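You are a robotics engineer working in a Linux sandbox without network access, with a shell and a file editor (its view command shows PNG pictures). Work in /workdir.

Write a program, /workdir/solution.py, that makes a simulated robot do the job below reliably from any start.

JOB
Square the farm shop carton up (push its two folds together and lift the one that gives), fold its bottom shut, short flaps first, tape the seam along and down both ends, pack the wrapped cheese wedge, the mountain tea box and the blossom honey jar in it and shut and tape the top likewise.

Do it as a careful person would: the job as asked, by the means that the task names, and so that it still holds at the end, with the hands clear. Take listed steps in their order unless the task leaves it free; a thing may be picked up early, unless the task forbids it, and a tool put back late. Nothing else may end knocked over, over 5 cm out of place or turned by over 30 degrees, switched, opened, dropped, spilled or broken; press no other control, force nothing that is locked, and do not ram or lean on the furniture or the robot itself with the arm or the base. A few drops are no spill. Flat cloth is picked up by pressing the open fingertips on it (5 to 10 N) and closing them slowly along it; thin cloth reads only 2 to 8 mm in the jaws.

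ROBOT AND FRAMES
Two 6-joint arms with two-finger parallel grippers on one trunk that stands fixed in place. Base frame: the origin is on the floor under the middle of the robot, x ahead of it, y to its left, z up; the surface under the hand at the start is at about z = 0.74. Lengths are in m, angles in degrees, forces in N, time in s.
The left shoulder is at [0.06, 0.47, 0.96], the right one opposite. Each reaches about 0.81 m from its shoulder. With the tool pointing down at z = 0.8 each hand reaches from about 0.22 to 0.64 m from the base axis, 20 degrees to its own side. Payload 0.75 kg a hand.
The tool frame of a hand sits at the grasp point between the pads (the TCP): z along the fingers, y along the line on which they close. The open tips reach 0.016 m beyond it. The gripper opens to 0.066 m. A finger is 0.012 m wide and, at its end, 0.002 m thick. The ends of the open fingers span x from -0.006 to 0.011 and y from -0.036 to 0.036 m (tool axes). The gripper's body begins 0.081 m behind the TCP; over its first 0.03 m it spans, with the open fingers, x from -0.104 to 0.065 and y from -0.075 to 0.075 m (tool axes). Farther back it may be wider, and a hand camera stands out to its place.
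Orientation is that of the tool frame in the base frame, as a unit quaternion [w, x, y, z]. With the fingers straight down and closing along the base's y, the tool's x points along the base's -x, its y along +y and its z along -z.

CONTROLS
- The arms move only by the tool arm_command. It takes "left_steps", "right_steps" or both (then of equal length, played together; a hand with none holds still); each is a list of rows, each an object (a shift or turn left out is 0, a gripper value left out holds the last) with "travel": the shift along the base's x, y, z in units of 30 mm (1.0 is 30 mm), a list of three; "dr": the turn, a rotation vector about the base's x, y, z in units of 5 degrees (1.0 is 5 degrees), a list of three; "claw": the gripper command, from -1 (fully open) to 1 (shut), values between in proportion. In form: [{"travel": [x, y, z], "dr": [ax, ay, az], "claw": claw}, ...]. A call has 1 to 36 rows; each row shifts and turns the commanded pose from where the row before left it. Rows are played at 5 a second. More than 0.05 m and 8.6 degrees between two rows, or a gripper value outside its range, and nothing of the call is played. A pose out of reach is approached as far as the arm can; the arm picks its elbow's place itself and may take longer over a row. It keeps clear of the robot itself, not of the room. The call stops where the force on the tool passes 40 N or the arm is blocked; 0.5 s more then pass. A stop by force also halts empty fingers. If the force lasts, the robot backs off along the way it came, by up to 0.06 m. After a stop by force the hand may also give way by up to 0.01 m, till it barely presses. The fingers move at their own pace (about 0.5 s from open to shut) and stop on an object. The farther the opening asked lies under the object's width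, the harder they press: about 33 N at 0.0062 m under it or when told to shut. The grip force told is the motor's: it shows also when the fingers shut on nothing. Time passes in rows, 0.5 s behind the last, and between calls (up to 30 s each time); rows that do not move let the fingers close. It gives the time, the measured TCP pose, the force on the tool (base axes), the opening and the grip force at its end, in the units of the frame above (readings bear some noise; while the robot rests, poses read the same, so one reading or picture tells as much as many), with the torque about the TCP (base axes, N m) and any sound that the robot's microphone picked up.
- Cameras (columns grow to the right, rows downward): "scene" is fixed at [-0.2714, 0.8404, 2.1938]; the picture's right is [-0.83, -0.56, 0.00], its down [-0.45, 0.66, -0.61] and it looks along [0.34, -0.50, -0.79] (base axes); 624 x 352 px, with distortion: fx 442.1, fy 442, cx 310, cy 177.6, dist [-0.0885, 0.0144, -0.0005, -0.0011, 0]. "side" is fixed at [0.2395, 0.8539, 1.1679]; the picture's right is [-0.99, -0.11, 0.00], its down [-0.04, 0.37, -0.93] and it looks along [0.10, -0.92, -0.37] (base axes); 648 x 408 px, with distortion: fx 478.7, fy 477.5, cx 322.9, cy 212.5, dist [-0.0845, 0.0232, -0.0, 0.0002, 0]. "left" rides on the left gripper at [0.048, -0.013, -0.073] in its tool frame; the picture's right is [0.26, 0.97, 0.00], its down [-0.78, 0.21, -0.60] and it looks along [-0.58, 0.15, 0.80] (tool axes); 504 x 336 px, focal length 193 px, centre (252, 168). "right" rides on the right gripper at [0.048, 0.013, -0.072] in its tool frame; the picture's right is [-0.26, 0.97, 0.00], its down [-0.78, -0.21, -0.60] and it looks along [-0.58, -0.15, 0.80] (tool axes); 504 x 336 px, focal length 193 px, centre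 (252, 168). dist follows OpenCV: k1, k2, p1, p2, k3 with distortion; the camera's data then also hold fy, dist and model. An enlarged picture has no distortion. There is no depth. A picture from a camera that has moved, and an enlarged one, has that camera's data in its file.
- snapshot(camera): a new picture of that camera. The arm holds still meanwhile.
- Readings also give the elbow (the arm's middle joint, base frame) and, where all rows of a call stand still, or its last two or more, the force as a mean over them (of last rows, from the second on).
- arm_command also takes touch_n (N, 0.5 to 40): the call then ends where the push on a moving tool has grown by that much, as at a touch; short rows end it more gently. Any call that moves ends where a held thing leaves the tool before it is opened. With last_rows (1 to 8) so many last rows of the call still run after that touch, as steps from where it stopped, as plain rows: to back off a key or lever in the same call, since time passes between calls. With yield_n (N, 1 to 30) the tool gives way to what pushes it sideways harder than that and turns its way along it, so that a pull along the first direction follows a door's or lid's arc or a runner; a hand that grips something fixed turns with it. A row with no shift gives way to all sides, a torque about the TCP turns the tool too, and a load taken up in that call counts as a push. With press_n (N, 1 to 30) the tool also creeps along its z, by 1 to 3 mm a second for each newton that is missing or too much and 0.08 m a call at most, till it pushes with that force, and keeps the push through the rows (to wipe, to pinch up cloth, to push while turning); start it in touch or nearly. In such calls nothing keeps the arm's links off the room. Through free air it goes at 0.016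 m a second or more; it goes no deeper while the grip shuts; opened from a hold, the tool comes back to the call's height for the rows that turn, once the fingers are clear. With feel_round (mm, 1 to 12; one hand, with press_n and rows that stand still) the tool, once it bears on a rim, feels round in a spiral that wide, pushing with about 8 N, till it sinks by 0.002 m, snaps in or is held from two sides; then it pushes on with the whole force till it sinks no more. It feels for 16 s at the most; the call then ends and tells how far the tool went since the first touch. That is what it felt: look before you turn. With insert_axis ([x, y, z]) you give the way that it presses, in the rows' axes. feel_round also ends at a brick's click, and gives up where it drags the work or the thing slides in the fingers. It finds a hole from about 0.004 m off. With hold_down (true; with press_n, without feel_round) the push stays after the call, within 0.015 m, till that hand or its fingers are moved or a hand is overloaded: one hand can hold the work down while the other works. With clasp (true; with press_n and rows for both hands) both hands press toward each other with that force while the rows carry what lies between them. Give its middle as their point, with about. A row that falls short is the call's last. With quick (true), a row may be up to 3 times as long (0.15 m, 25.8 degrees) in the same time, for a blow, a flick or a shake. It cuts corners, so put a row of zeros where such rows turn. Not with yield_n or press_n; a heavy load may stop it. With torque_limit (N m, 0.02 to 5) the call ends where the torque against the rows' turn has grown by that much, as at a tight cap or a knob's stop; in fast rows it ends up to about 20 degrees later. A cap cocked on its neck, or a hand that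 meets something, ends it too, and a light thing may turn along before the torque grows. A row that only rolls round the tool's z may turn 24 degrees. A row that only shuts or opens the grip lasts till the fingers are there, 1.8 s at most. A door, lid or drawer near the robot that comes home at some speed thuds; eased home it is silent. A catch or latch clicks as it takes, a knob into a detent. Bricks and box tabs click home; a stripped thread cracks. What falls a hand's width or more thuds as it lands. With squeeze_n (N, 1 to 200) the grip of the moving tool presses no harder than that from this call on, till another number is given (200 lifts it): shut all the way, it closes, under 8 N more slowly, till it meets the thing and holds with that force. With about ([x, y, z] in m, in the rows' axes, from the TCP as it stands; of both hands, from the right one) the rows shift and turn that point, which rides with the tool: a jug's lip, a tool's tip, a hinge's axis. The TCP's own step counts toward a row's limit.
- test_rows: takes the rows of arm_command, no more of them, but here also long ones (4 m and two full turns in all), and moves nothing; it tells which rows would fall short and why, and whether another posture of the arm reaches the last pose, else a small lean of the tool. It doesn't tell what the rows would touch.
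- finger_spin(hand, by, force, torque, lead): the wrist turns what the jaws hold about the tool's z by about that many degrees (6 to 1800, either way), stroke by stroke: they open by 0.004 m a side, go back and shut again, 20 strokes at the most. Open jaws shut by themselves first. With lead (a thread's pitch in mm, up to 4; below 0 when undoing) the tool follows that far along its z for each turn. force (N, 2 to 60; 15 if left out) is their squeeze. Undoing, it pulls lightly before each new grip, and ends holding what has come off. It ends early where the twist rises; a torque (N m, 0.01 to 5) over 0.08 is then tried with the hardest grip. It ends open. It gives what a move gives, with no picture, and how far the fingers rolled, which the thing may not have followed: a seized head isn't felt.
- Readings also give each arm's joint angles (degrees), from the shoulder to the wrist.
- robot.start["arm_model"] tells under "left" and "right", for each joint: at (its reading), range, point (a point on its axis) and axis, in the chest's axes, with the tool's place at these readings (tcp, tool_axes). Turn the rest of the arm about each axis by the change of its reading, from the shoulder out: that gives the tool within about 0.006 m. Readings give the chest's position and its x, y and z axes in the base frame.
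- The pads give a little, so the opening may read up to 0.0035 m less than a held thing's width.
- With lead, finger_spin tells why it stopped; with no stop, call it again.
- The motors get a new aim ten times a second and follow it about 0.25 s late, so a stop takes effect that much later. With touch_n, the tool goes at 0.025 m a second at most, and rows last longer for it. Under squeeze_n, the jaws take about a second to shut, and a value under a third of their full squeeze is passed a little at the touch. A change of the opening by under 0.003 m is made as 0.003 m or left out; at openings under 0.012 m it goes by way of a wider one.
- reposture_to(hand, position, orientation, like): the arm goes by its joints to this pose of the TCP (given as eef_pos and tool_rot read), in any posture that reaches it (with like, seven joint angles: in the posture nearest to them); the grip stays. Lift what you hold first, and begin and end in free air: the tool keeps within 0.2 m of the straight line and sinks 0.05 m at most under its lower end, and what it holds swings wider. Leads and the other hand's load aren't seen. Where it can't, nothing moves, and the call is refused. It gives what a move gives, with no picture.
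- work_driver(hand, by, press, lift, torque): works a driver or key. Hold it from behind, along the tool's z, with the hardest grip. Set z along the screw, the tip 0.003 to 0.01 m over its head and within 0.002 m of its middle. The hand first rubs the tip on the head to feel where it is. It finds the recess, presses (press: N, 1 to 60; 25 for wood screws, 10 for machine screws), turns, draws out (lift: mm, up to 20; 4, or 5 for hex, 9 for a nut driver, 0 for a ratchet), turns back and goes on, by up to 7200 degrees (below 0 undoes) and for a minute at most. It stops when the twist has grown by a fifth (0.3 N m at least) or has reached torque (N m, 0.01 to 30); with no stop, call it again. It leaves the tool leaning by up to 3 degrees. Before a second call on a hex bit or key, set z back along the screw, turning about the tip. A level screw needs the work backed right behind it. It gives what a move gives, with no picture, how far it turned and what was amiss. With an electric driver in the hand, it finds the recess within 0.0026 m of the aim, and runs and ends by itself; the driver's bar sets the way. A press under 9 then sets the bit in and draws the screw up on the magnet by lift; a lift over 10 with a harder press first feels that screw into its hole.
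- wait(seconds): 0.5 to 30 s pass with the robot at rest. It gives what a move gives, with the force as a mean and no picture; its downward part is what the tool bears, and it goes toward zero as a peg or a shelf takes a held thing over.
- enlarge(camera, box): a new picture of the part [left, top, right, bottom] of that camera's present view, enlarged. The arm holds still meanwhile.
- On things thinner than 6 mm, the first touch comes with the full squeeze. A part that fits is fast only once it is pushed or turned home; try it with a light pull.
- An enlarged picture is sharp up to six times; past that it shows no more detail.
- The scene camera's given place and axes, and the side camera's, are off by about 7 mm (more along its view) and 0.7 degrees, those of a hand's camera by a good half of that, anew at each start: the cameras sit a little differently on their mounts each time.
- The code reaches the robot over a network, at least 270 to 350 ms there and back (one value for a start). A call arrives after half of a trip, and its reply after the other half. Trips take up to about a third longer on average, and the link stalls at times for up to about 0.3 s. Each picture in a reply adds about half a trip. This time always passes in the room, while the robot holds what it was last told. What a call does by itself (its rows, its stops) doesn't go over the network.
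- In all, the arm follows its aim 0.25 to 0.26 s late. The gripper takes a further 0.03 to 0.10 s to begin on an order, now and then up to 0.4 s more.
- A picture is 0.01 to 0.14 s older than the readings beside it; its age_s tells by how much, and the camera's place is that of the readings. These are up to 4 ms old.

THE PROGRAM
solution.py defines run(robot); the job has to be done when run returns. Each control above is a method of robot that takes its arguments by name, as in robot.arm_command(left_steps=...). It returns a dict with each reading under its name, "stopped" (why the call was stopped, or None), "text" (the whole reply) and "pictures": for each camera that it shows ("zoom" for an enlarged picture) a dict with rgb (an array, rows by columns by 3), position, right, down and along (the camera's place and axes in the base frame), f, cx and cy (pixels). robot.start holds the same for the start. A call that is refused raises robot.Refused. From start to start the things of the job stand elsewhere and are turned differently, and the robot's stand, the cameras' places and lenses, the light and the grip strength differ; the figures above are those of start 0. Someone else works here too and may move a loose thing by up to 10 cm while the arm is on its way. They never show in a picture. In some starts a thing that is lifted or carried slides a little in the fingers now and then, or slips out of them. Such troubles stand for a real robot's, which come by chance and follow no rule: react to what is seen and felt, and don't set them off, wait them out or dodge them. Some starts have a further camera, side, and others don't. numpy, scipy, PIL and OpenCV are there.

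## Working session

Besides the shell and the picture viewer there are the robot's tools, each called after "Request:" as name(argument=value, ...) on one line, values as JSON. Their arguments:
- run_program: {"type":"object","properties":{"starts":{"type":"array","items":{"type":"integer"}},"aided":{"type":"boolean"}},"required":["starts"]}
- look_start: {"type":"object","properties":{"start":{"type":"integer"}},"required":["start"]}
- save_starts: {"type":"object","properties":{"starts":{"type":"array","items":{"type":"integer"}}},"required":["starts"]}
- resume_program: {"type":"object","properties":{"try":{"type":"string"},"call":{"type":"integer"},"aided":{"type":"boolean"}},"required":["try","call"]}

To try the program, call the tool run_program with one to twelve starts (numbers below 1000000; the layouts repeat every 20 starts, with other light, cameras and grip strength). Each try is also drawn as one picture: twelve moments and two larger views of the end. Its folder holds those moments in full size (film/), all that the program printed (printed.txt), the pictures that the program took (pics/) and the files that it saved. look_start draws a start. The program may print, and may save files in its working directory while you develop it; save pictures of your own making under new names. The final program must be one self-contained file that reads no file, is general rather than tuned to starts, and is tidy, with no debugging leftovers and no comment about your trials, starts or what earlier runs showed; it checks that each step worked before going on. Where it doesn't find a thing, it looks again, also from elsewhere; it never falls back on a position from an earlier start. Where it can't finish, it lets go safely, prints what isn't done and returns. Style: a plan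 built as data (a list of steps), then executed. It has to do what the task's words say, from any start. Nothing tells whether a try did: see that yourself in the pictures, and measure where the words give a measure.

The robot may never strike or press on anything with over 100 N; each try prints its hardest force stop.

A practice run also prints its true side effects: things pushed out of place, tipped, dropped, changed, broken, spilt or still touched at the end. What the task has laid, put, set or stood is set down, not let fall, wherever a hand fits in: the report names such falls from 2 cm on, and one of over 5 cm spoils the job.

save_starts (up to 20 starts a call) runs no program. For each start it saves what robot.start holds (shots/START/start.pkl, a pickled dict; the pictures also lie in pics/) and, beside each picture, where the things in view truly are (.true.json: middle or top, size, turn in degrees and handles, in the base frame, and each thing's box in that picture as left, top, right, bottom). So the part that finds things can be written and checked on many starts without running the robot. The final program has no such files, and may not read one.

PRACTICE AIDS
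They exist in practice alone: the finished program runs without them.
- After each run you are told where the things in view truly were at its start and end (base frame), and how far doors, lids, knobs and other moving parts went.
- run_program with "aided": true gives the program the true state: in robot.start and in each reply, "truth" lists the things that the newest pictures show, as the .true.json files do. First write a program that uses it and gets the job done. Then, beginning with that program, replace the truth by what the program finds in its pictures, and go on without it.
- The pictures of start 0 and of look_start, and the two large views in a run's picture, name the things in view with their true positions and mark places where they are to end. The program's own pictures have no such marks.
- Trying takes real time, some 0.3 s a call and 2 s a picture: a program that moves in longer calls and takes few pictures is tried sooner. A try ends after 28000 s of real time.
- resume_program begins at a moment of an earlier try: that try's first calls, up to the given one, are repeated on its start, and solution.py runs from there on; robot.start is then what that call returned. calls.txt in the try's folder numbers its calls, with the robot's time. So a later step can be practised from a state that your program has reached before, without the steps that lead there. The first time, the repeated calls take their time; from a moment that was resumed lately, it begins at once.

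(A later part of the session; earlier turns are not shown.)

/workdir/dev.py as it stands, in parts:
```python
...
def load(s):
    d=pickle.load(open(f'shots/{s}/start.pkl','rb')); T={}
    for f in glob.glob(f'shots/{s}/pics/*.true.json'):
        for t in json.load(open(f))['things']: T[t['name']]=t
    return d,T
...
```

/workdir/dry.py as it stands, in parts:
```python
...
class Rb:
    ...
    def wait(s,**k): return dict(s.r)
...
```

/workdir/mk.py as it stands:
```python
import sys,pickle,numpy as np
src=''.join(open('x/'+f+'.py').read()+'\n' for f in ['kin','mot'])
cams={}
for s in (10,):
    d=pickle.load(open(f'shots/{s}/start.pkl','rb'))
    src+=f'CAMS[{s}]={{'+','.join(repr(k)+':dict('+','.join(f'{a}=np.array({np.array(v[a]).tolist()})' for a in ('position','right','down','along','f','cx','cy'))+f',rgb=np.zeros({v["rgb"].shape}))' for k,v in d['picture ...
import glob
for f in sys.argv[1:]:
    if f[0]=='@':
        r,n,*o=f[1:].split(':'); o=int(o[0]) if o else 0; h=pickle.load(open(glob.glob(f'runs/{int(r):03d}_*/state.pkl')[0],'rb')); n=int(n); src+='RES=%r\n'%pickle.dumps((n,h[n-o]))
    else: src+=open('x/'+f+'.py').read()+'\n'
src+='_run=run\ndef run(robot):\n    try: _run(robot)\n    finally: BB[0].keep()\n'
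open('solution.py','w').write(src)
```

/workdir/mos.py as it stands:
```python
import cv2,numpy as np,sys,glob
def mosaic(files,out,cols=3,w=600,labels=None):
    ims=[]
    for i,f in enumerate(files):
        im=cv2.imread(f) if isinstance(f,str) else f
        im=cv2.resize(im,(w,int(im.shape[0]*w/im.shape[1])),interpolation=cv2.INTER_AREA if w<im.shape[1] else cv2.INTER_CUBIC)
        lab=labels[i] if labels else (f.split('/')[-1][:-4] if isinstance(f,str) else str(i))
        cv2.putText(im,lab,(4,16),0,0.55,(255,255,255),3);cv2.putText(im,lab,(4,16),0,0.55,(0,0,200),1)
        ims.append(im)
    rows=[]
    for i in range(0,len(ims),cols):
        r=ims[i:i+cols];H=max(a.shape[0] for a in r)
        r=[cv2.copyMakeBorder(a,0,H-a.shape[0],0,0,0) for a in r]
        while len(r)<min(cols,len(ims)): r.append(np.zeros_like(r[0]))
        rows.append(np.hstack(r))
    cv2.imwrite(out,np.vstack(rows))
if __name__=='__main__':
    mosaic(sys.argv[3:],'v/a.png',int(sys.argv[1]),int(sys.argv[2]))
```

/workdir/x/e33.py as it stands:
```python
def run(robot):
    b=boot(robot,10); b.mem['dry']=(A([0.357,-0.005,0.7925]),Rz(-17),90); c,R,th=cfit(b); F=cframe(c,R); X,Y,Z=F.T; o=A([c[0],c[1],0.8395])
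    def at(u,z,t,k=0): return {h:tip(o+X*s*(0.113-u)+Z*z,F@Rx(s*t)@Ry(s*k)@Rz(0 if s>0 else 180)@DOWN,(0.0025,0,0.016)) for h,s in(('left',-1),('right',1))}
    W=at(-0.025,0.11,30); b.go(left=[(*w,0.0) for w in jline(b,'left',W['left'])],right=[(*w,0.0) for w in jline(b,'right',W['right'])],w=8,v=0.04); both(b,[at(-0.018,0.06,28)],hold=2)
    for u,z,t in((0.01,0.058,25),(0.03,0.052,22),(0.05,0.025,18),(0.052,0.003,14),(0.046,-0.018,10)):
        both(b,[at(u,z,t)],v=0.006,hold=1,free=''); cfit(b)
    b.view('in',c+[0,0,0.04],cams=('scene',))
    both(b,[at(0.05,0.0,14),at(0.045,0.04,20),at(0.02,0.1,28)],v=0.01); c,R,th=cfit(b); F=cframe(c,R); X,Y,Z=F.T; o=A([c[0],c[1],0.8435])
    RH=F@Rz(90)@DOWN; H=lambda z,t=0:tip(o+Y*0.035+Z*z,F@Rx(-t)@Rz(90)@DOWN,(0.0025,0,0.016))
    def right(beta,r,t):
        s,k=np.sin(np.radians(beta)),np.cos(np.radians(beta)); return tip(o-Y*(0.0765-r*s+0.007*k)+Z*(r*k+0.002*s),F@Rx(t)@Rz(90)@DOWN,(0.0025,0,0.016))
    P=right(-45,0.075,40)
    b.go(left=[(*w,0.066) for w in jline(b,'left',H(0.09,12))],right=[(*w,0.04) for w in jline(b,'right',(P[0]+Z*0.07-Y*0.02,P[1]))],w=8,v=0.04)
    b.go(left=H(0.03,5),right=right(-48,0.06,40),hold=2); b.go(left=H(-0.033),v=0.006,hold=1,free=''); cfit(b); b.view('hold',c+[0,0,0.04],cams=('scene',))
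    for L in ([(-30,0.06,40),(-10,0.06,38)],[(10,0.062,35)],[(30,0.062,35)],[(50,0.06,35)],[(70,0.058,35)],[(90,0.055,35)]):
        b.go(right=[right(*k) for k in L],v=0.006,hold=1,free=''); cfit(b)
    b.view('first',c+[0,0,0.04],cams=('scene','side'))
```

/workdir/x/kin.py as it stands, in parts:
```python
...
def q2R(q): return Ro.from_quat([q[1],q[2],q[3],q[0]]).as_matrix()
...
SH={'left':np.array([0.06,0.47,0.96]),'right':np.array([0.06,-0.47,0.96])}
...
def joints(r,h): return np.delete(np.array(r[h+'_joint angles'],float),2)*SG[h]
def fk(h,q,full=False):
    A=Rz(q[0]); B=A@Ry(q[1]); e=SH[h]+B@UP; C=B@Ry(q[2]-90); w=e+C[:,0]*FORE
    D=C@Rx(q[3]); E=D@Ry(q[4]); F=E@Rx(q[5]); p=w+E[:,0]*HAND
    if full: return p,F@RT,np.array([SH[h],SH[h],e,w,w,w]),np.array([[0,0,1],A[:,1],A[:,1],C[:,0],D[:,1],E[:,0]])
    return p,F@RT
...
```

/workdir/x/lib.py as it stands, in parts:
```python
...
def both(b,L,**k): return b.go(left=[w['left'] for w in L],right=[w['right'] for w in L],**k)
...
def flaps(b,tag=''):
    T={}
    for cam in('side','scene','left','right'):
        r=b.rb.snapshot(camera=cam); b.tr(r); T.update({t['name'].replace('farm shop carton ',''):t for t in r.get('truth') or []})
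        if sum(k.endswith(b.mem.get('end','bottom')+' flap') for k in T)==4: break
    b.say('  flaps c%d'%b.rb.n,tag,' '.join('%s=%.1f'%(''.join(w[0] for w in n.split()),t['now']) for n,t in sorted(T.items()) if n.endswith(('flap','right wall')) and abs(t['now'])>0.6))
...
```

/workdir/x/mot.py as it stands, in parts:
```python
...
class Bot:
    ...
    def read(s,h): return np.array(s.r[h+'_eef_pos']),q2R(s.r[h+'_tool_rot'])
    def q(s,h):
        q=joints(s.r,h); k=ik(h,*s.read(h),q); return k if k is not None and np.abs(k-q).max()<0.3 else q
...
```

```bash
cd /workdir; r=$(ls -d runs/*|tail -1); cat $r/log.txt | cut -c1-130 | sed 's/bbf=90 //;s/fbf=90 //;s/lbf=90 //;s/rbf=90 //'; python3 mos.py 2 640 $r/v0*.png
```

```text
  CARTON c348 [ 0.357 -0.005  0.792] X [ 0.96 -0.29 -0.  ] Z [0. 0. 1.] th 92.1 btf=-33 ftf=-32 rbf=90
 c349 l [0.226 0.043 0.965] e [ 1.5 -0.5  1.9] [ 0.1  1.  -0.3] F [  6. -10.   0.] w 0.0 q [-59   9 102 -31  52 153]
 c349 r [ 0.488 -0.054  0.963] e [-1.  -0.3 -0.7] [-0.1  0.1 -0. ] F [-9. -8. -1.] w 0.0 q [40 33 64 15 60 47]
 c350 l [0.23  0.041 0.917] e [-1.   0.2  3.3] [-0.2  0.2 -0.6] F [ 2. -1.  5.] w 0.0 q [-59  14 105 -32  45 156]
 c350 r [ 0.481 -0.053  0.914] e [-1.1 -1.9  0.2] [-0.1  0.1  0.2] F [-1. -0.  3.] w 0.0 q [41 36 69 15 54 46]
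 c351 l [0.253 0.032 0.912] e [-5.4  0.7 -0.1] [-0.1  0.8 -0.9] F [-8. 10. -1.] w 0.0 q [-58  18  98 -28  50 154]
 c351 r [ 0.464 -0.05   0.906] e [ 7.7 -7.8 -5.6] [-0.3  0.1 -1.1] F [13. 10. -3.] w 0.0 q [43 35 71 11 55 51]
  CARTON c352 [ 0.357 -0.006  0.792] X [ 0.96 -0.29 -0.  ] Z [0. 0. 1.] th 92.1 btf=-33 ftf=-32 ltf=10 rbf=90
 c353 l [0.268 0.022 0.908] e [-8.6 -3.4  1.4] [-0.1  0.7 -1.3] F [-10.  11.   1.] w 0.0 q [-58  22  91 -24  54 151]
 c353 r [ 0.455 -0.052  0.904] e [ 18.  -15.5  -2.7] [-0.5 -0.4 -1.8] F [ 7.  0. -2.] w 0.0 q [44 35 71  7 57 55]
  CARTON c354 [ 0.357 -0.006  0.792] X [ 0.96 -0.29 -0.  ] Z [0. 0. 1.] th 92.1 btf=-33 ftf=-32 ltf=17 rbf=90
 c355 l [0.288 0.015 0.882] e [-7.7 -3.2  2.5] [-0.7  0.6 -1.3] F [-9.  9.  1.] w 0.0 q [-57  28  87 -20  54 150]
 c355 r [ 0.433 -0.039  0.884] e [ 14.9 -10.2   4.1] [ 0.3 -0.5 -1.6] F [ 5. -0.  4.] w 0.0 q [48 36 71  5 57 59]
  CARTON c356 [ 0.357 -0.006  0.792] X [ 0.96 -0.29 -0.  ] Z [0. 0. 1.] th 92.1 btf=-33 ftf=-32 ltf=52 rbf=90
 c357 l [0.294 0.013 0.864] e [-3.4 -4.   6.3] [-0.8 -0.1 -0.8] F [-5.  8.  2.] w 0.0 q [-58  31  84 -15  55 146]
 c357 r [ 0.425 -0.031  0.863] e [ 8.7 -3.7  5.4] [ 0.5 -0.5 -0.6] F [ -8. -12.   3.] w 0.0 q [49 40 68  2 60 61]
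  CARTON c358 [ 0.357 -0.006  0.792] X [ 0.96 -0.29 -0.  ] Z [0. 0. 1.] th 92.1 btf=-33 ftf=-32 ltf=77 rbf=90
 c359 l [0.293 0.014 0.845] e [ 1.6 -3.1  7.8] [-1.1 -0.3 -0.1] F [-2.  4.  5.] w 0.0 q [-59  34  83 -11  55 142]
 c359 r [ 0.426 -0.028  0.842] e [3.  0.6 4.8] [ 0.  -0.5 -0.3] F [-10. -11.   4.] w 0.0 q [50 45 62  0 65 63]
  CARTON c360 [ 0.357 -0.006  0.792] X [ 0.96 -0.29 -0.  ] Z [0. 0. 1.] th 92.1 btf=-33 ftf=-32 ltf=104 rbf=9
# in c361 [0.332, -0.079, 0.792] 163.0 90 btf=-33 ftf=-32 ltf=104 rtf=105 rw=92
 c362 l [0.268 0.029 0.95 ] e [ 0.1 -0.7 -3.8] [-0.1  0.3 -0.2] F [  6. -11.  -1.] w 0.0 q [-56  16  94 -29  54 154]
 c362 r [ 0.451 -0.04   0.948] e [ 4.7  0.8 -5.2] [-0.3  0.2  0. ] F [ 2.  3. -6.] w 0.0 q [44 31 71 12 57 52]
  CARTON c363 [ 0.357 -0.006  0.792] X [ 0.96 -0.29 -0.  ] Z [0. 0. 1.] th 92.1 btf=-33 ftf=-32 ltf=56 rbf=90
 c365 l [0.37  0.034 0.952] e [0.8 0.6 2.9] [ 0.3  0.8 -0.4] F [-10.  11.  -3.] w 0.066 q [ -50   33   62  -13   78 -121]
 c365 r [ 0.307 -0.162  0.98 ] e [-1.9 -0.2  1.2] [-0.   0.6  0.2] F [ 4.  5. -1.] w 0.04 q [ 42  -9 125  33  36 -59]
 c366 l [0.37  0.032 0.889] e [ 1.   1.  -0.3] [ 0.1  0.4 -0.1] F [ 1. -1.  4.] w 0.066 q [ -53   39   64   -6   74 -125]
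 c366 r [ 0.312 -0.133  0.895] e [-5.4  1.4 -0.8] [-0.4  0.7  0.1] F [-0. -1.  3.] w 0.04 q [ 46   5 128  54  23 -80]
 c367 l [0.373 0.029 0.847] e [ 4.2 -1.  20.5] [-1.4 -1.   0. ] F [-7. 11. 18.] w 0.0481 q [ -54   43   64   -2   70 -127]
  CARTON c368 [ 0.36  -0.01   0.792] X [ 0.96 -0.3  -0.  ] Z [0. 0. 1.] th 92.1 btf=-33 ftf=-32 ltf=76 rbf=90
# hold c369 [0.334, -0.083, 0.792] 163.0 90 btf=-33 ftf=-32 ltf=76 rtf=80 rw=92
 c370 r [ 0.33  -0.104  0.916] e [ 2.9 -1.3 -0.1] [ 0.  0. -0.] F [-5. -8. -2.] w 0.04 q [ 48   7 118  37  26 -61]
  CARTON c371 [ 0.36  -0.01   0.792] X [ 0.96 -0.3  -0.  ] Z [0. 0. 1.] th 92.0 btf=-33 ftf=-11 ltf=77 rbf=90
 c372 r [ 0.338 -0.086  0.919] e [ 3.8 -3.9 -0.4] [-0.4  0.2 -0.1] F [ -6. -11.  -1.] w 0.04 q [ 49  11 111  25  31 -48]
  CARTON c373 [ 0.36  -0.01   0.792] X [ 0.96 -0.3  -0.  ] Z [0. 0. 1.] th 91.8 btf=-33 ftf=5 ltf=77 r
 c374 r [ 0.35  -0.073  0.912] e [  9.6 -10.7  -0.7] [-0.9 -0.2  0.1] F [ -8. -19.   3.] w 0.04 q [ 50  14 107  24  31 -47]
  CARTON c375 [ 0.365 -0.007  0.792] X [ 0.96 -0.29 -0.  ] Z [0. 0. 1.] th 90.5 btf=-33 ftf=16 ltf=77 
 c376 r [ 0.359 -0.064  0.894] e [ 14.5 -17.3  -3.8] [-1.3 -0.5 -0.4] F [-10. -25.   7.] w 0.0399 q [ 50  18 105  23  29 -47]
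  CARTON c377 [0.38  0.005 0.792] X [ 0.96 -0.29 -0.  ] Z [0. 0. 1.] th 90.6 btf=-33 ftf=17 ltf=78 rtf
 c378 r [ 0.364 -0.058  0.878] e [ 16.1 -21.5  -2.2] [-1.9 -0.5 -0.6] F [-12. -29.  10.] w 0.0399 q [ 50  21 104  24  28 -47]
  CARTON c379 [0.389 0.014 0.792] X [ 0.95 -0.3  -0.  ] Z [0. 0. 1.] th 90.6 btf=-33 ftf=19 ltf=79 rtf
TEXT clock: 770.9 left_eef_pos: [0.4, 0.051, 0.839] left_tool_rot: [-0.003, -0.6, 0.8, -0.01] left_wrist_force: [3.4, 11.6, 12.0] 
 c380 r [ 0.364 -0.055  0.878] e [ 15.4 -21.8  18. ] [-1.4 -0.4 -0.4] F [-14. -29.   9.] w 0.0399 q [ 50  21 104  25  28 -48]
  CARTON c381 [0.389 0.015 0.792] X [ 0.95 -0.3  -0.  ] Z [0. 0. 1.] th 90.7 btf=-33 ftf=20 ltf=80 rtf
# first c383 [0.365, -0.058, 0.792] 162.0 90 btf=-33 ftf=21 ltf=80 rtf=84 rw=91
```

View /workdir/v/a.png

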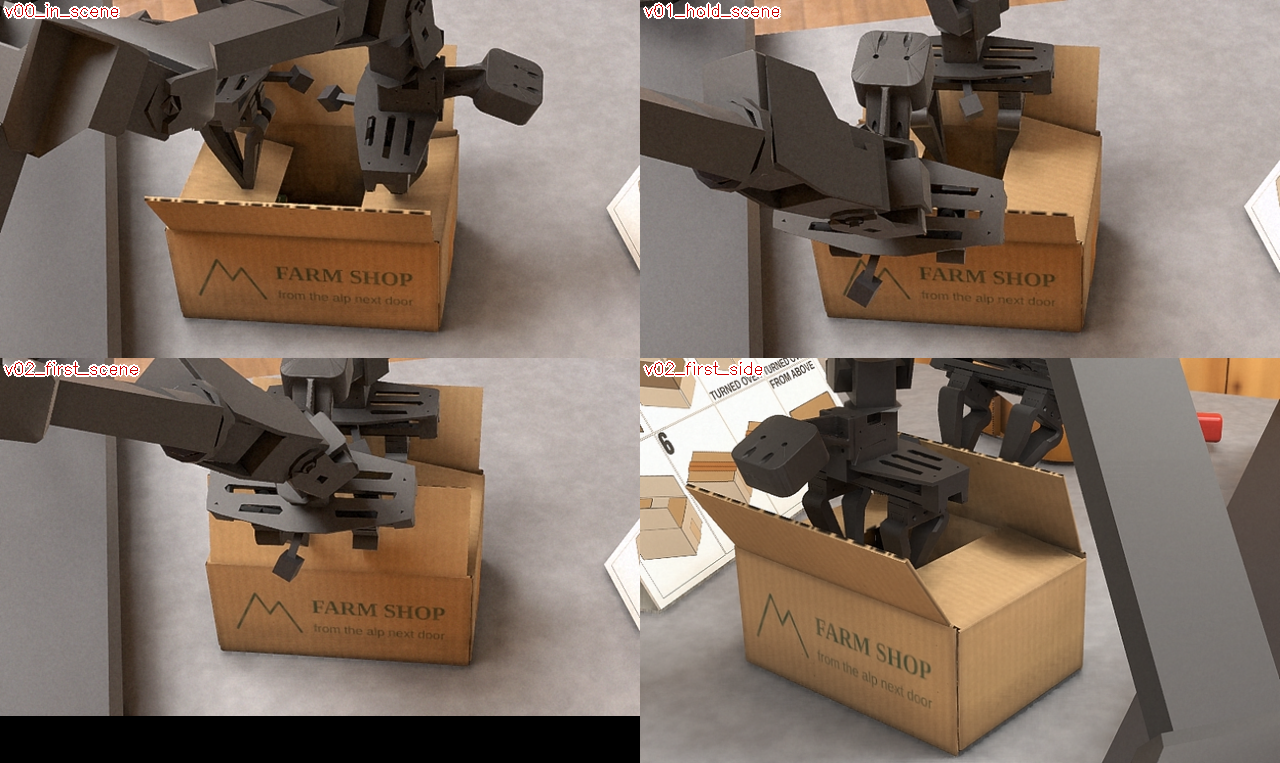

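```bash
cd /workdir
python3 - <<'E'
s=open('x/e33.py').read()
a=s.index("    W=at(-0.025"); b=s.index("    both(b,[at(0.05,0.0,14)")
s=s[:a]+"""    for u,z,t in((0.04,-0.03,8),(0.032,-0.036,6),(0.028,-0.039,6)):
        both(b,[at(u,z,t)],v=0.006,hold=1,free=''); b.mem['end']='top'; flaps(b)
    b.r=b.rb.wait(seconds=15); flaps(b)
"""+s[b:].replace("both(b,[at(0.05,0.0,14)","both(b,[at(0.043,-0.024,10),at(0.05,0.0,14)")
open('x/e34.py','w').write(s)
E
python3 mk.py lib e34 @45:360; python3 dry.py | head -4
```

```text
 c365 l [0.285 0.018 0.827] [-61  35  84  -9  55 139]
 c365 r [ 0.431 -0.027  0.831] [50 48 59 -1 67 63]
 c370 l [0.276 0.023 0.819] [-62  36  84  -7  56 137]
 c370 r [ 0.44  -0.03   0.825] [49 51 54 -2 70 63]
```

Request:
resume_program(try="045_start10", call=360, aided=true)

```text
start 10: the program ran to its end; ended at 795 s after 31 calls; force stops 0; side effects: parcel front top is still touched; parcel left top is still touched; parcel right top is still touched; picture: runs/046_start10/film.png
truly, at the start (base frame, m): farm shop carton middle [0.375, -0.125, 0.742], turned -90.0 degrees; wrapped cheese wedge middle [0.377, 0.276, 0.76], turned -153.0 degrees; farm shop carton inside top [0.33, -0.125, 0.818], turned -90.0 degrees; mountain tea box middle [0.527, 0.107, 0.76], turned -171.0 degrees; blossom honey jar middle [0.384, 0.109, 0.771], turned -175.0 degrees; farm shop carton left bottom flap middle [0.29, -0.09, 0.748], turned to 0.0 degrees (shut 90.0, open 0.0); farm shop carton left wall middle [0.375, -0.09, 0.748], turned to 2.0 degrees (shut 90.0, open 0.0); farm shop carton front bottom flap middle [0.286, -0.125, 0.742], turned to 0.0 degrees (shut 90.0, open 0.0); farm shop carton left top flap middle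 [0.46, -0.09, 0.748], turned to 0.0 degrees (shut 90.0, open 0.0); farm shop carton front top flap middle [0.464, -0.125, 0.742], turned to 0.0 degrees (shut 90.0, open 0.0); farm shop carton back bottom flap middle [0.286, -0.275, 0.751], turned to 0.0 degrees (shut 90.0, open 0.0); farm shop carton back wall middle [0.375, -0.275, 0.751], turned to 178.0 degrees (shut 90.0, open 0.0); farm shop carton right bottom flap middle [0.29, -0.31, 0.744], turned to -0.0 degrees (shut 90.0, open 0.0); farm shop carton right wall middle [0.375, -0.31, 0.744], turned to 2.0 degrees (shut 90.0, open 0.0); farm shop carton back top flap middle [0.464, -0.275, 0.751], turned to 0.0 degrees (shut 90.0, open 0.0); farm shop carton right top flap middle [0.46, -0.31, 0.744], turned to -0.0 degrees (shut 90.0, open 0.0)
truly, at the end (base frame, m): farm shop carton middle [0.332, -0.076, 0.792], turned 163.0 degrees; wrapped cheese wedge middle [0.414, -0.028, 0.767], turned 69.0 degrees; farm shop carton inside top [0.355, -0.003, 0.748], turned 163.0 degrees; mountain tea box middle [0.292, 0.002, 0.767], turned 74.0 degrees; blossom honey jar middle [0.354, -0.017, 0.774], turned 146.0 degrees; farm shop carton front top flap middle [0.341, -0.046, 0.864], turned to 55.9 degrees (shut 90.0, open 0.0); farm shop carton back wall middle [0.383, 0.069, 0.792], turned to 87.9 degrees (shut 90.0, open 0.0); farm shop carton back top flap middle [0.39, 0.089, 0.875], turned to -33.0 degrees (shut 90.0, open 0.0); farm shop carton left top flap middle [0.43, -0.025, 0.828], turned to 106.4 degrees (shut 90.0, open 0.0); farm shop carton back bottom flap middle [0.372, 0.032, 0.742], turned to 90.0 degrees (shut 90.0, open 0.0); farm shop carton right top flap middle [0.286, 0.018, 0.829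], turned to 105.9 degrees (shut 90.0, open 0.0); farm shop carton front bottom flap middle [0.343, -0.04, 0.742], turned to 90.0 degrees (shut 90.0, open 0.0); farm shop carton left bottom flap middle [0.428, -0.024, 0.745], turned to 89.7 degrees (shut 90.0, open 0.0); farm shop carton right bottom flap middle [0.287, 0.017, 0.745], turned to 89.7 degrees (shut 90.0, open 0.0); farm shop carton left wall middle [0.464, -0.037, 0.792], turned to 92.1 degrees (shut 90.0, open 0.0); farm shop carton right wall middle [0.251, 0.03, 0.792], turned to 92.1 degrees (shut 90.0, open 0.0)
truly, parts that move: farm shop carton left bottom flap turns from 90 (shut) to 0 (open) degrees: 0 at the start, 0 to 89.9 on the way, 89.7 at the end; farm shop carton left wall turns from 90 (shut) to 0 (open) degrees: 2 at the start, 2 to 92.1 on the way, 92.1 at the end; farm shop carton front bottom flap turns from 90 (shut) to 0 (open) degrees: 0 at the start, 0 to 90.1 on the way, 90 at the end; farm shop carton left top flap turns from 90 (shut) to 0 (open) degrees: 0 at the start, 0 to 132 on the way, 106.4 at the end; farm shop carton front top flap turns from 90 (shut) to 0 (open) degrees: 0 at the start, -32 to 55.9 on the way, 55.9 at the end; farm shop carton back bottom flap turns from 90 (shut) to 0 (open) degrees: 0 at the start, 0 to 90.2 on the way, 90 at the end; farm shop carton back wall turns from 90 (shut) to 0 (open) degrees: 178 at the start, 87.9 to 178 on the way, 87.9 at the end; farm shop carton right bottom flap turns from 90 (shut) to 0 (open) degrees: -0 at the start, -0 to 89.9 on the way, 89.7 at the end
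```

```bash
cd /workdir; r=$(ls -d runs/*|tail -1); cat $r/log.txt | sed 's/bbf=90 //;s/fbf=90 //;s/lbf=90 //;s/rbf=90 //;s/Z \[[^]]*\]//' | cut -c1-130; python3 mos.py 3 520 $r/v0*.png
```

```text
  CARTON c361 [ 0.357 -0.006  0.792] X [ 0.96 -0.29 -0.  ]  th 92.1 btf=-33 ftf=-32 ltf=104 rtf=105
 c362 l [0.289 0.015 0.834] e [ 3.1 -3.1  8.8] [-1.3 -0.1 -0.2] F [-0. -0.  6.] w 0.0 q [-60  35  83 -10  55 141]
 c362 r [ 0.429 -0.028  0.831] e [0.6 2.2 6. ] [ 0.4 -0.5  0.1] F [-11. -12.   4.] w 0.0 q [50 47 60 -1 67 63]
  flaps c363  bbf=90.2 btf=-33.1 fbf=90.1 ftf=-32.0 lbf=89.8 ltf=120.6 rbf=89.9 rtf=120.3 rw=92.1
 c364 l [0.284 0.019 0.827] e [ 6.  -1.2  7.8] [-0.9 -0.4  0.1] F [ 3. -4.  5.] w 0.0 q [-61  35  83  -7  56 138]
 c364 r [ 0.434 -0.027  0.825] e [-2.7  5.   5.5] [ 0.3 -0.2  0.2] F [-11. -12.   4.] w 0.0 q [50 51 55 -2 70 63]
  flaps c365  bbf=90.2 btf=-33.1 fbf=90.1 ftf=-32.0 lbf=89.8 ltf=131.9 rbf=89.8 rtf=132.0 rw=92.1
 c366 l [0.284 0.02  0.827] e [ 9.6 -1.9 10.3] [-1.7 -0.9  0.3] F [  9. -11.   9.] w 0.0 q [-61  35  85  -7  54 138]
 c366 r [ 0.434 -0.026  0.824] e [-6.4  7.1  8. ] [ 0.2 -0.1  0.5] F [-14. -12.   8.] w 0.0 q [50 51 54 -2 71 63]
  flaps c367  bbf=90.1 btf=-33.1 fbf=90.1 ftf=-32.0 lbf=89.8 ltf=131.9 rbf=89.8 rtf=132.3 rw=92.1
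  flaps c369  bbf=90.0 btf=-33.1 fbf=90.0 ftf=-32.0 lbf=89.7 ltf=132.0 rbf=89.7 rtf=132.4 rw=92.1
 c370 l [0.27  0.03  0.951] e [ 1.7  0.2 -2.8] [ 0.2  0.2 -0.3] F [  7. -11.  -0.] w 0.0 q [-55  17  93 -29  55 154]
 c370 r [ 0.449 -0.04   0.95 ] e [ 2.7  1.6 -3.8] [-0.1  0.1 -0. ] F [ 6.  5. -2.] w 0.0 q [44 30 71 12 56 52]
  CARTON c371 [ 0.358 -0.003  0.792] X [ 0.95 -0.3  -0.  ]  th 92.1 btf=-33 ftf=-32 ltf=80 rtf=80
 c373 l [0.369 0.037 0.951] e [-0.8  1.1  2.3] [ 0.4  1.  -0.3] F [-9. 11. -3.] w 0.066 q [ -50   33   63  -13   78 -121]
 c373 r [ 0.309 -0.159  0.981] e [ 0.1 -0.1  1.7] [ 0.   0.6 -0.1] F [ 3.  3. -1.] w 0.04 q [ 43  -9 124  32  36 -58]
 c374 l [0.368 0.034 0.889] e [-1.5  0.8 -0.2] [ 0.   0.3 -0. ] F [-1.  4.  2.] w 0.066 q [ -53   38   65   -6   73 -124]
 c374 r [ 0.313 -0.132  0.895] e [-4.  -0.2 -0.9] [-0.4  0.3  0.4] F [ 0. -1.  4.] w 0.04 q [ 46   5 128  54  22 -81]
 c375 l [0.368 0.033 0.827] e [-0.4  1.2  0.9] [ 0.1  0.4 -0.1] F [-8. 12.  2.] w 0.0657 q [ -54   45   65   -2   70 -127]
  CARTON c376 [ 0.358 -0.003  0.792] X [ 0.95 -0.3  -0.  ]  th 92.1 btf=-33 ftf=-32 ltf=105 rtf=106
# hold c377 [0.332, -0.076, 0.792] 163.0 90 btf=-33 ftf=-32 ltf=105 rtf=106 rw=92
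 c378 r [ 0.33  -0.102  0.916] e [ 2.5 -1.3 -0.4] [-0.1  0.2  0.2] F [-6. -7. -1.] w 0.04 q [ 48   8 118  36  26 -60]
  CARTON c379 [ 0.358 -0.003  0.792] X [ 0.95 -0.3  -0.  ]  th 92.1 btf=-33 ftf=-14 ltf=106 rtf=106
 c380 r [ 0.336 -0.082  0.919] e [ 2.5 -2.9 -0. ] [-0.1 -0.3  0.1] F [-5. -8. -0.] w 0.04 q [ 50  11 111  24  30 -47]
  CARTON c381 [ 0.358 -0.003  0.792] X [ 0.95 -0.3  -0.  ]  th 92.1 btf=-33 ftf=3 ltf=106 rtf=106
 c382 r [ 0.342 -0.061  0.915] e [ 1.8 -1.4  1.9] [-0.2  0.2  0.1] F [-6. -9.  0.] w 0.04 q [ 51  15 107  23  30 -45]
  CARTON c383 [ 0.358 -0.003  0.792] X [ 0.95 -0.3  -0.  ]  th 92.1 btf=-33 ftf=22 ltf=106 rtf=106
 c384 r [ 0.348 -0.043  0.902] e [3.1 0.3 3.6] [ 0.2 -0.1  0.1] F [-5. -9.  5.] w 0.04 q [ 52  18 104  23  29 -44]
  CARTON c385 [ 0.358 -0.003  0.792] X [ 0.95 -0.3  -0.  ]  th 92.1 btf=-33 ftf=41 ltf=106 rtf=106
TEXT clock: 792.4 left_eef_pos: [0.3689, 0.0307, 0.8276] left_tool_rot: [-0.018, -0.599, 0.801, 0.0] left_wrist_force: [-4.2, 6.4,
 c386 r [ 0.351 -0.032  0.89 ] e [ 3.1  1.2 10.2] [ 0.5 -0.4  0.3] F [-4. -5.  6.] w 0.04 q [ 53  21 102  24  27 -45]
  CARTON c387 [ 0.358 -0.003  0.792] X [ 0.95 -0.3  -0.  ]  th 92.1 btf=-33 ftf=55 ltf=106 rtf=106
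TEXT clock: 793.9 left_eef_pos: [0.3687, 0.0309, 0.8276] left_tool_rot: [-0.018, -0.599, 0.801, 0.0] left_wrist_force: [-3.7, 6.1,
 c388 r [ 0.351 -0.032  0.89 ] e [ 2.3 -1.3 29.6] [ 0.6 -0.3  0.3] F [-2. -5.  6.] w 0.0402 q [ 53  21 102  25  27 -46]
  CARTON c389 [ 0.358 -0.003  0.792] X [ 0.95 -0.3  -0.  ]  th 92.1 btf=-33 ftf=56 ltf=106 rtf=106
# first c391 [0.332, -0.076, 0.792] 163.0 90 btf=-33 ftf=56 ltf=106 rtf=106 rw=92
```

```bash
cd /workdir; r=$(ls -d runs/*|tail -1); tail -8 $r/calls.txt | cut -c1-400; grep -v "^truly" $r/printed.txt | tail -5 | cut -c1-600
```

```text
384 790.4 s arm_command
385 790.7 s snapshot
386 792.4 s arm_command
387 792.7 s snapshot
388 793.9 s arm_command
389 794.2 s snapshot
390 794.6 s enlarge
391 795.1 s enlarge
```

View /workdir/v/a.png

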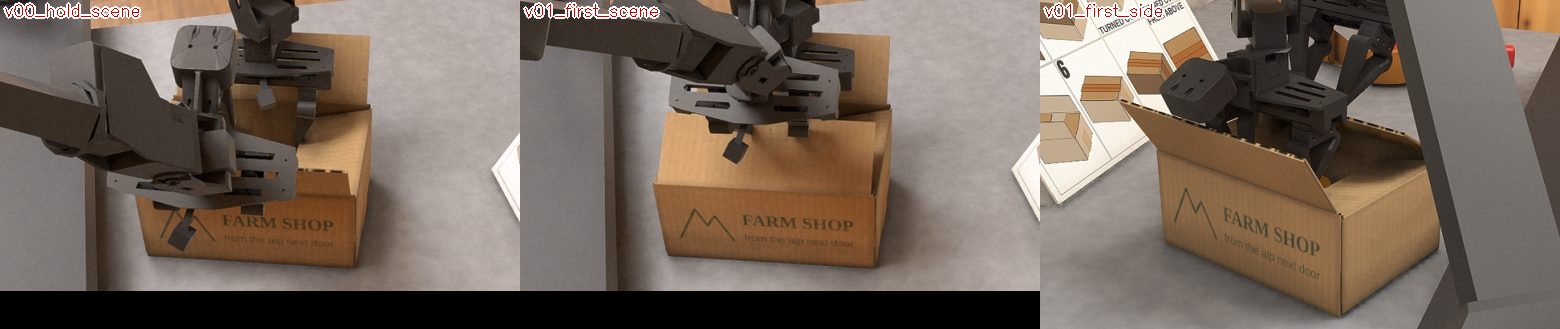

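```bash
cd /workdir
python3 mos.py 5 380 $(for s in $(seq 0 19); do ls shots/$s/pics/*left.png; done); python3 -c "
import cv2;print(cv2.imread('/workdir/v/a.png').shape)"
```

```text
(1012, 1900, 3)
```

View /workdir/v/a.png

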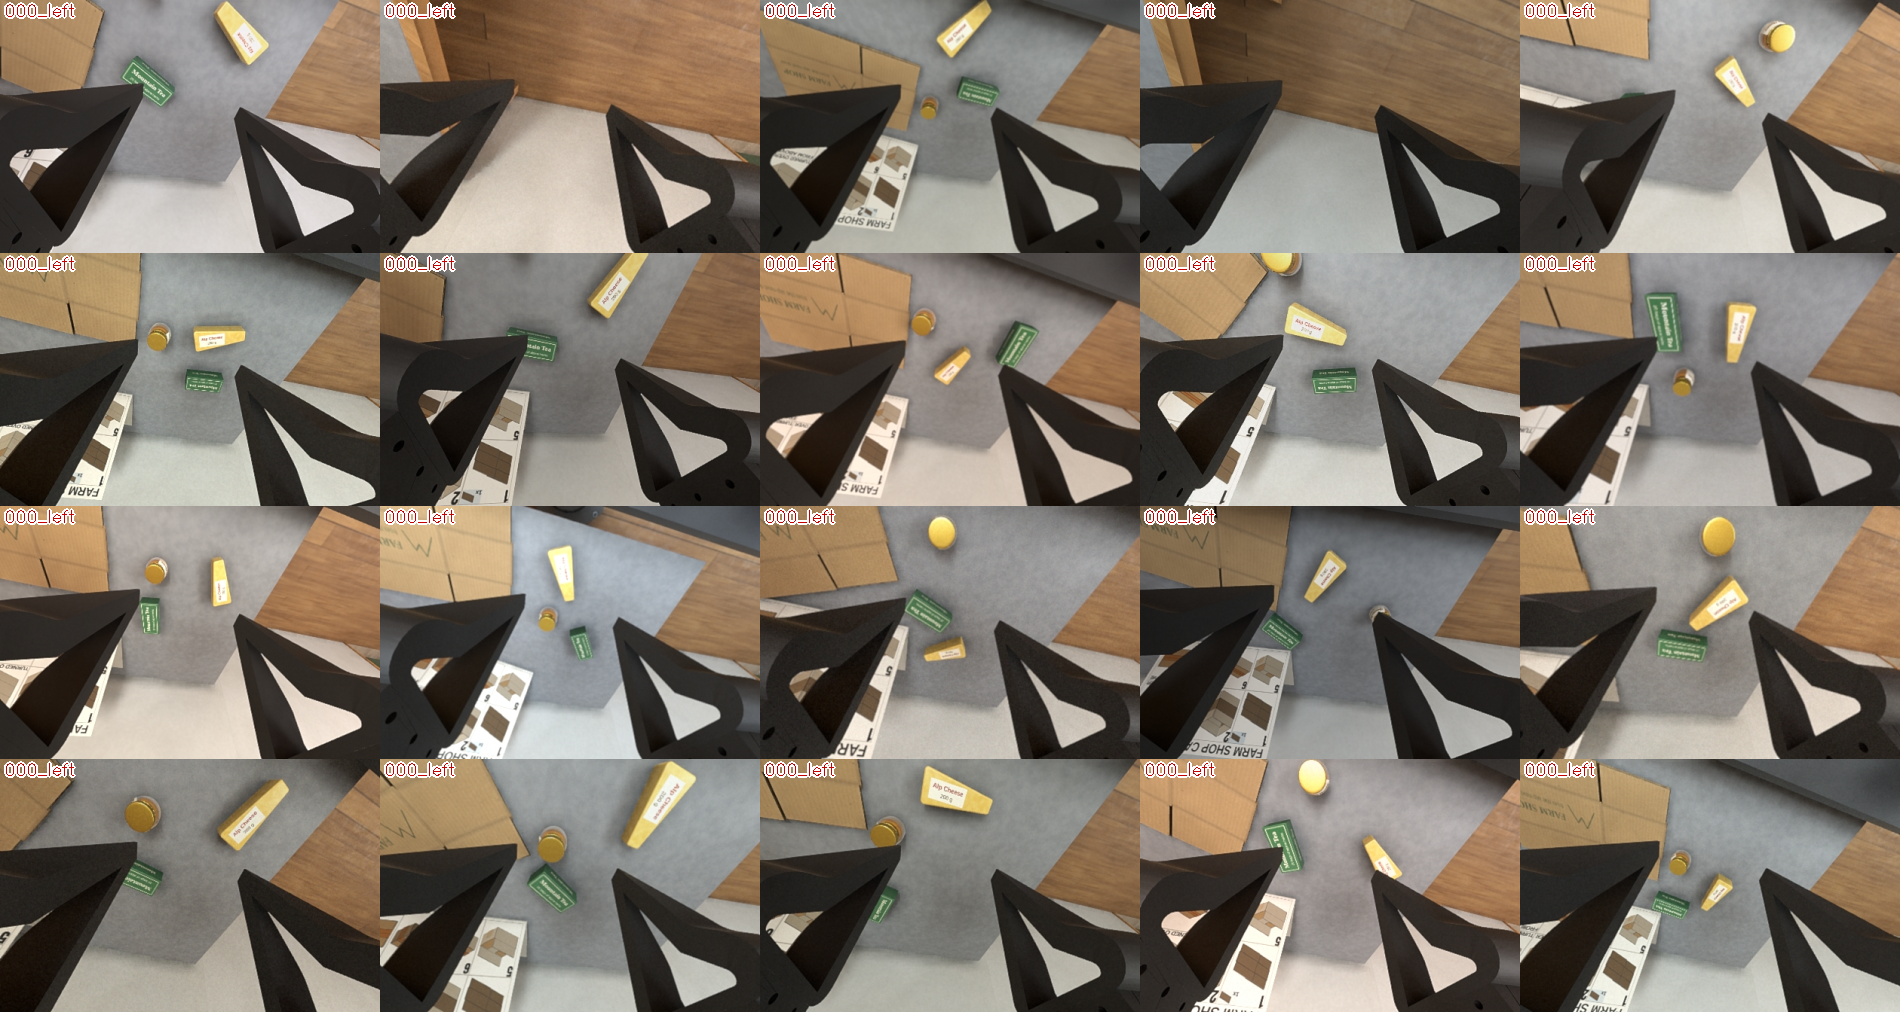

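```bash
cd /workdir; cat > lst2.py <<'E'
import sys; sys.path.insert(0,'x')
from kin import *
from dev import *
for s in range(20):
    d,T=load(s); o=[]
    for h in SH:
        p=np.array(d[h+'_eef_pos']); R=q2R(d[h+'_tool_rot']); q=joints(d,h); c=d['pictures'][h]
        o+=[p.round(2),q.round(0).astype(int),'%.1f'%(1000*np.linalg.norm(fk(h,q)[0]-p)),round(c['f']),c['rgb'].shape[1],d[h+'_grip_width']]
    print(s,*o,np.round(d['chest position'],3) if s<2 else '')
print(d.keys()); print(d['pictures']['left'].keys()); print(d['pictures']['scene'].keys())
E
python3 lst2.py; cat runs/046_start10/pics/*zoom.json | head -40 | tr -d ' \n' | cut -c1-700
```

```text
0 [0.36 0.21 1.03] [-41   8  86   0  87 -41] 0.8 193 504 0.066 [ 0.33 -0.13  1.02] [52 16 76  0 89 52] 0.6 193 504 0.066 [ 0.   -0.    0.96]
1 [0.41 0.56 0.95] [ 15   5 106   0  71  15] 0.1 193 504 0.066 [ 0.25 -0.38  1.04] [ 26 -27 120   0  88  26] 0.1 193 504 0.066 [-0.    0.    0.96]
2 [0.27 0.11 1.08] [-60  12  71   0  98 -60] 0.4 193 504 0.0661 [ 0.32 -0.15  1.04] [51 12 79  0 90 51] 0.3 193 504 0.0661 
3 [0.37 0.65 0.95] [ 29   5 106   0  71  29] 0.3 193 504 0.0661 [ 0.35 -0.23  1.09] [40  3 82  0 96 39] 0.4 193 504 0.0661 
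4 [0.35 0.07 1.03] [-55  30  53   0  98 -54] 0.2 193 504 0.0659 [ 0.34 -0.24  1.07] [39  2 84  0 94 39] 0.4 193 504 0.0659 
5 [0.28 0.05 1.05] [-62  25  58   0  98 -62] 0.3 193 504 0.066 [ 0.3  -0.19  1.09] [50  3 81  0 97 50] 0.4 193 504 0.066 
6 [0.4  0.27 1.02] [-31   7  89   0  85 -30] 0.5 193 504 0.066 [ 0.35 -0.06  0.96] [55 30 66  0 85 54] 0.4 193 504 0.066 
7 [0.27 0.1  1.06] [-60  15  70   0  96 -60] 0.5 193 504 0.0659 [ 0.31 -0.16  1.04] [50  8 83  0 90 50] 0.5 193 504 0.0659 
8 [0.35 0.03 0.99] [-57  39  45   0  97 -56] 0.7 193 504 0.0661 [ 0.29 -0.34  1.04] [ 30 -16 111   0  86  29] 0.4 193 504 0.0661 
9 [0.34 0.08 1.  ] [-54  26  64   0  91 -54] 0.5 193 504 0.0659 [ 0.46 -0.35  1.  ] [17 13 84  0 84 17] 0.2 193 504 0.0659 
10 [0.31 0.16 1.08] [-50   8  75   0  98 -50] 0.4 193 504 0.066 [ 0.33 -0.12  0.98] [52 18 81  0 82 52] 0.3 193 504 0.066 
11 [0.28 0.06 1.06] [-62  24  57   0 100 -61] 0.0 193 504 0.066 [ 0.39 -0.31  1.  ] [26  3 98  0 80 26] 0.6 193 504 0.066 
12 [0.34 0.11 1.02] [-53  20  70   0  90 -52] 0.2 193 504 0.0659 [ 0.34 -0.24  1.08] [39  2 83  0 96 39] 0.3 193 504 0.0659 
13 [0.28 0.07 1.05] [-61  20  65   0  96 -61] 0.2 193 504 0.066 [ 0.41 -0.25  1.03] [32 11 81  0 89 32] 0.6 193 504 0.066 
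14 [0.35 0.04 0.96] [-56  36  55   0  90 -56] 0.6 193 504 0.066 [ 0.43 -0.4   1.08] [10  3 82  0 96 10] 0.3 193 504 0.066 
15 [0.34 0.08 0.98] [-54  26  67   0  87 -54] 0.7 193 504 0.066 [ 0.37 -0.33  1.08] [24 -4 91  0 94 24] 0.4 193 504 0.066 
16 [0.35 0.05 0.96] [-56  33  60   0  87 -55] 0.3 193 504 0.0659 [ 0.37 -0.2   1.04] [42 11 81  0 89 41] 0.3 193 504 0.0659 
17 [0.35 0.05 0.99] [-56  33  55   0  93 -55] 0.3 193 504 0.0659 [ 0.41 -0.33  1.04] [21  4 89  0 88 21] 0.5 193 504 0.0659 
18 [0.33 0.13 1.01] [-52  15  79   0  87 -52] 0.4 193 504 0.066 [ 0.37 -0.18  1.01] [42 14 82  0 85 42] 0.2 193 504 0.066 
19 [0.27 0.09 1.06] [-60  16  69   0  96 -60] 0.5 193 504 0.066 [ 0.36 -0.21  1.02] [41  8 89  0 85 40] 0.2 193 504 0.066 
dict_keys(['stopped', 'text', 'clock', 'left_eef_pos', 'left_tool_rot', 'left_wrist_force', 'left_moment', 'left_grip_width', 'left_finger_force', 'left_joint angles', 'left_elbow', 'right_eef_pos', 'right_tool_rot', 'right_wrist_force', 'right_moment', 'right_grip_width', 'right_finger_force', 'right_joint angles', 'right_elbow', 'chest position', 'chest axes', 'pictures', 'arm_model'])
dict_keys(['position', 'right', 'down', 'along', 'f', 'cx', 'cy', 'age_s', 'rgb'])
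dict_keys(['position', 'right', 'down', 'along', 'f', 'cx', 'cy', 'fy', 'dist', 'model', 'age_s', 'rgb'])
{"position":[0.281,-0.7512,1.4247],"right":[0.9781,-0.2081,0.0],"down":[-0.1372,-0.6448,-0.7519],"along":[0.1564,0.7354,-0.6593],"f":1097.5,"cx":407.5,"cy":231.3,"age_s":0.066}{"position":[0.281,-0.7512,1.4247],"right":[0.9781,-0.2081,0.0],"down":[-0.1372,-0.6448,-0.7519],"along":[0.1564,0.7354,-0.6593],"f":1097.5,"cx":407.5,"cy":231.3,"age_s":0.084}{"position":[0.0485,0.7509,1.2092],"right":[-0.9435,-0.3315,0.0],"down":[-0.134,0.3814,-0.9146],"along":[0.3032,-0.8629,-0.4043],"f":1152.4,"cx":380.1,"cy":187.2,"age_s":0.086}
```

```bash
cd /workdir; ls runs/030_start10/pics/*.png runs/041_start10/pics/*.png runs/042_start10/pics/*.png | xargs -n1 basename | tr '\n' ' '; python3 mos.py 3 504 $(ls runs/030_start10/pics/*right.png | head -3) $(ls runs/041_start10/pics/*right.png | sed -n '1p;5p;9p')
```

```text
212_left.png 216_right.png 221_right.png 222_scene.png 225_right.png 227_right.png 229_right.png 230_right.png 231_zoom.png 232_zoom.png 238_right.png 241_right.png 243_right.png 245_right.png 247_right.png 248_right.png 249_zoom.png 251_right.png 253_right.png 255_right.png 258_right.png 259_zoom.png 262_right.png 263_zoom.png 328_right.png 329_scene.png 334_zoom.png 335_scene.png 337_scene.png 339_scene.png 340_zoom.png 342_scene.png 344_scene.png 346_scene.png 349_scene.png 350_zoom.png 351_zoom.png 
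```

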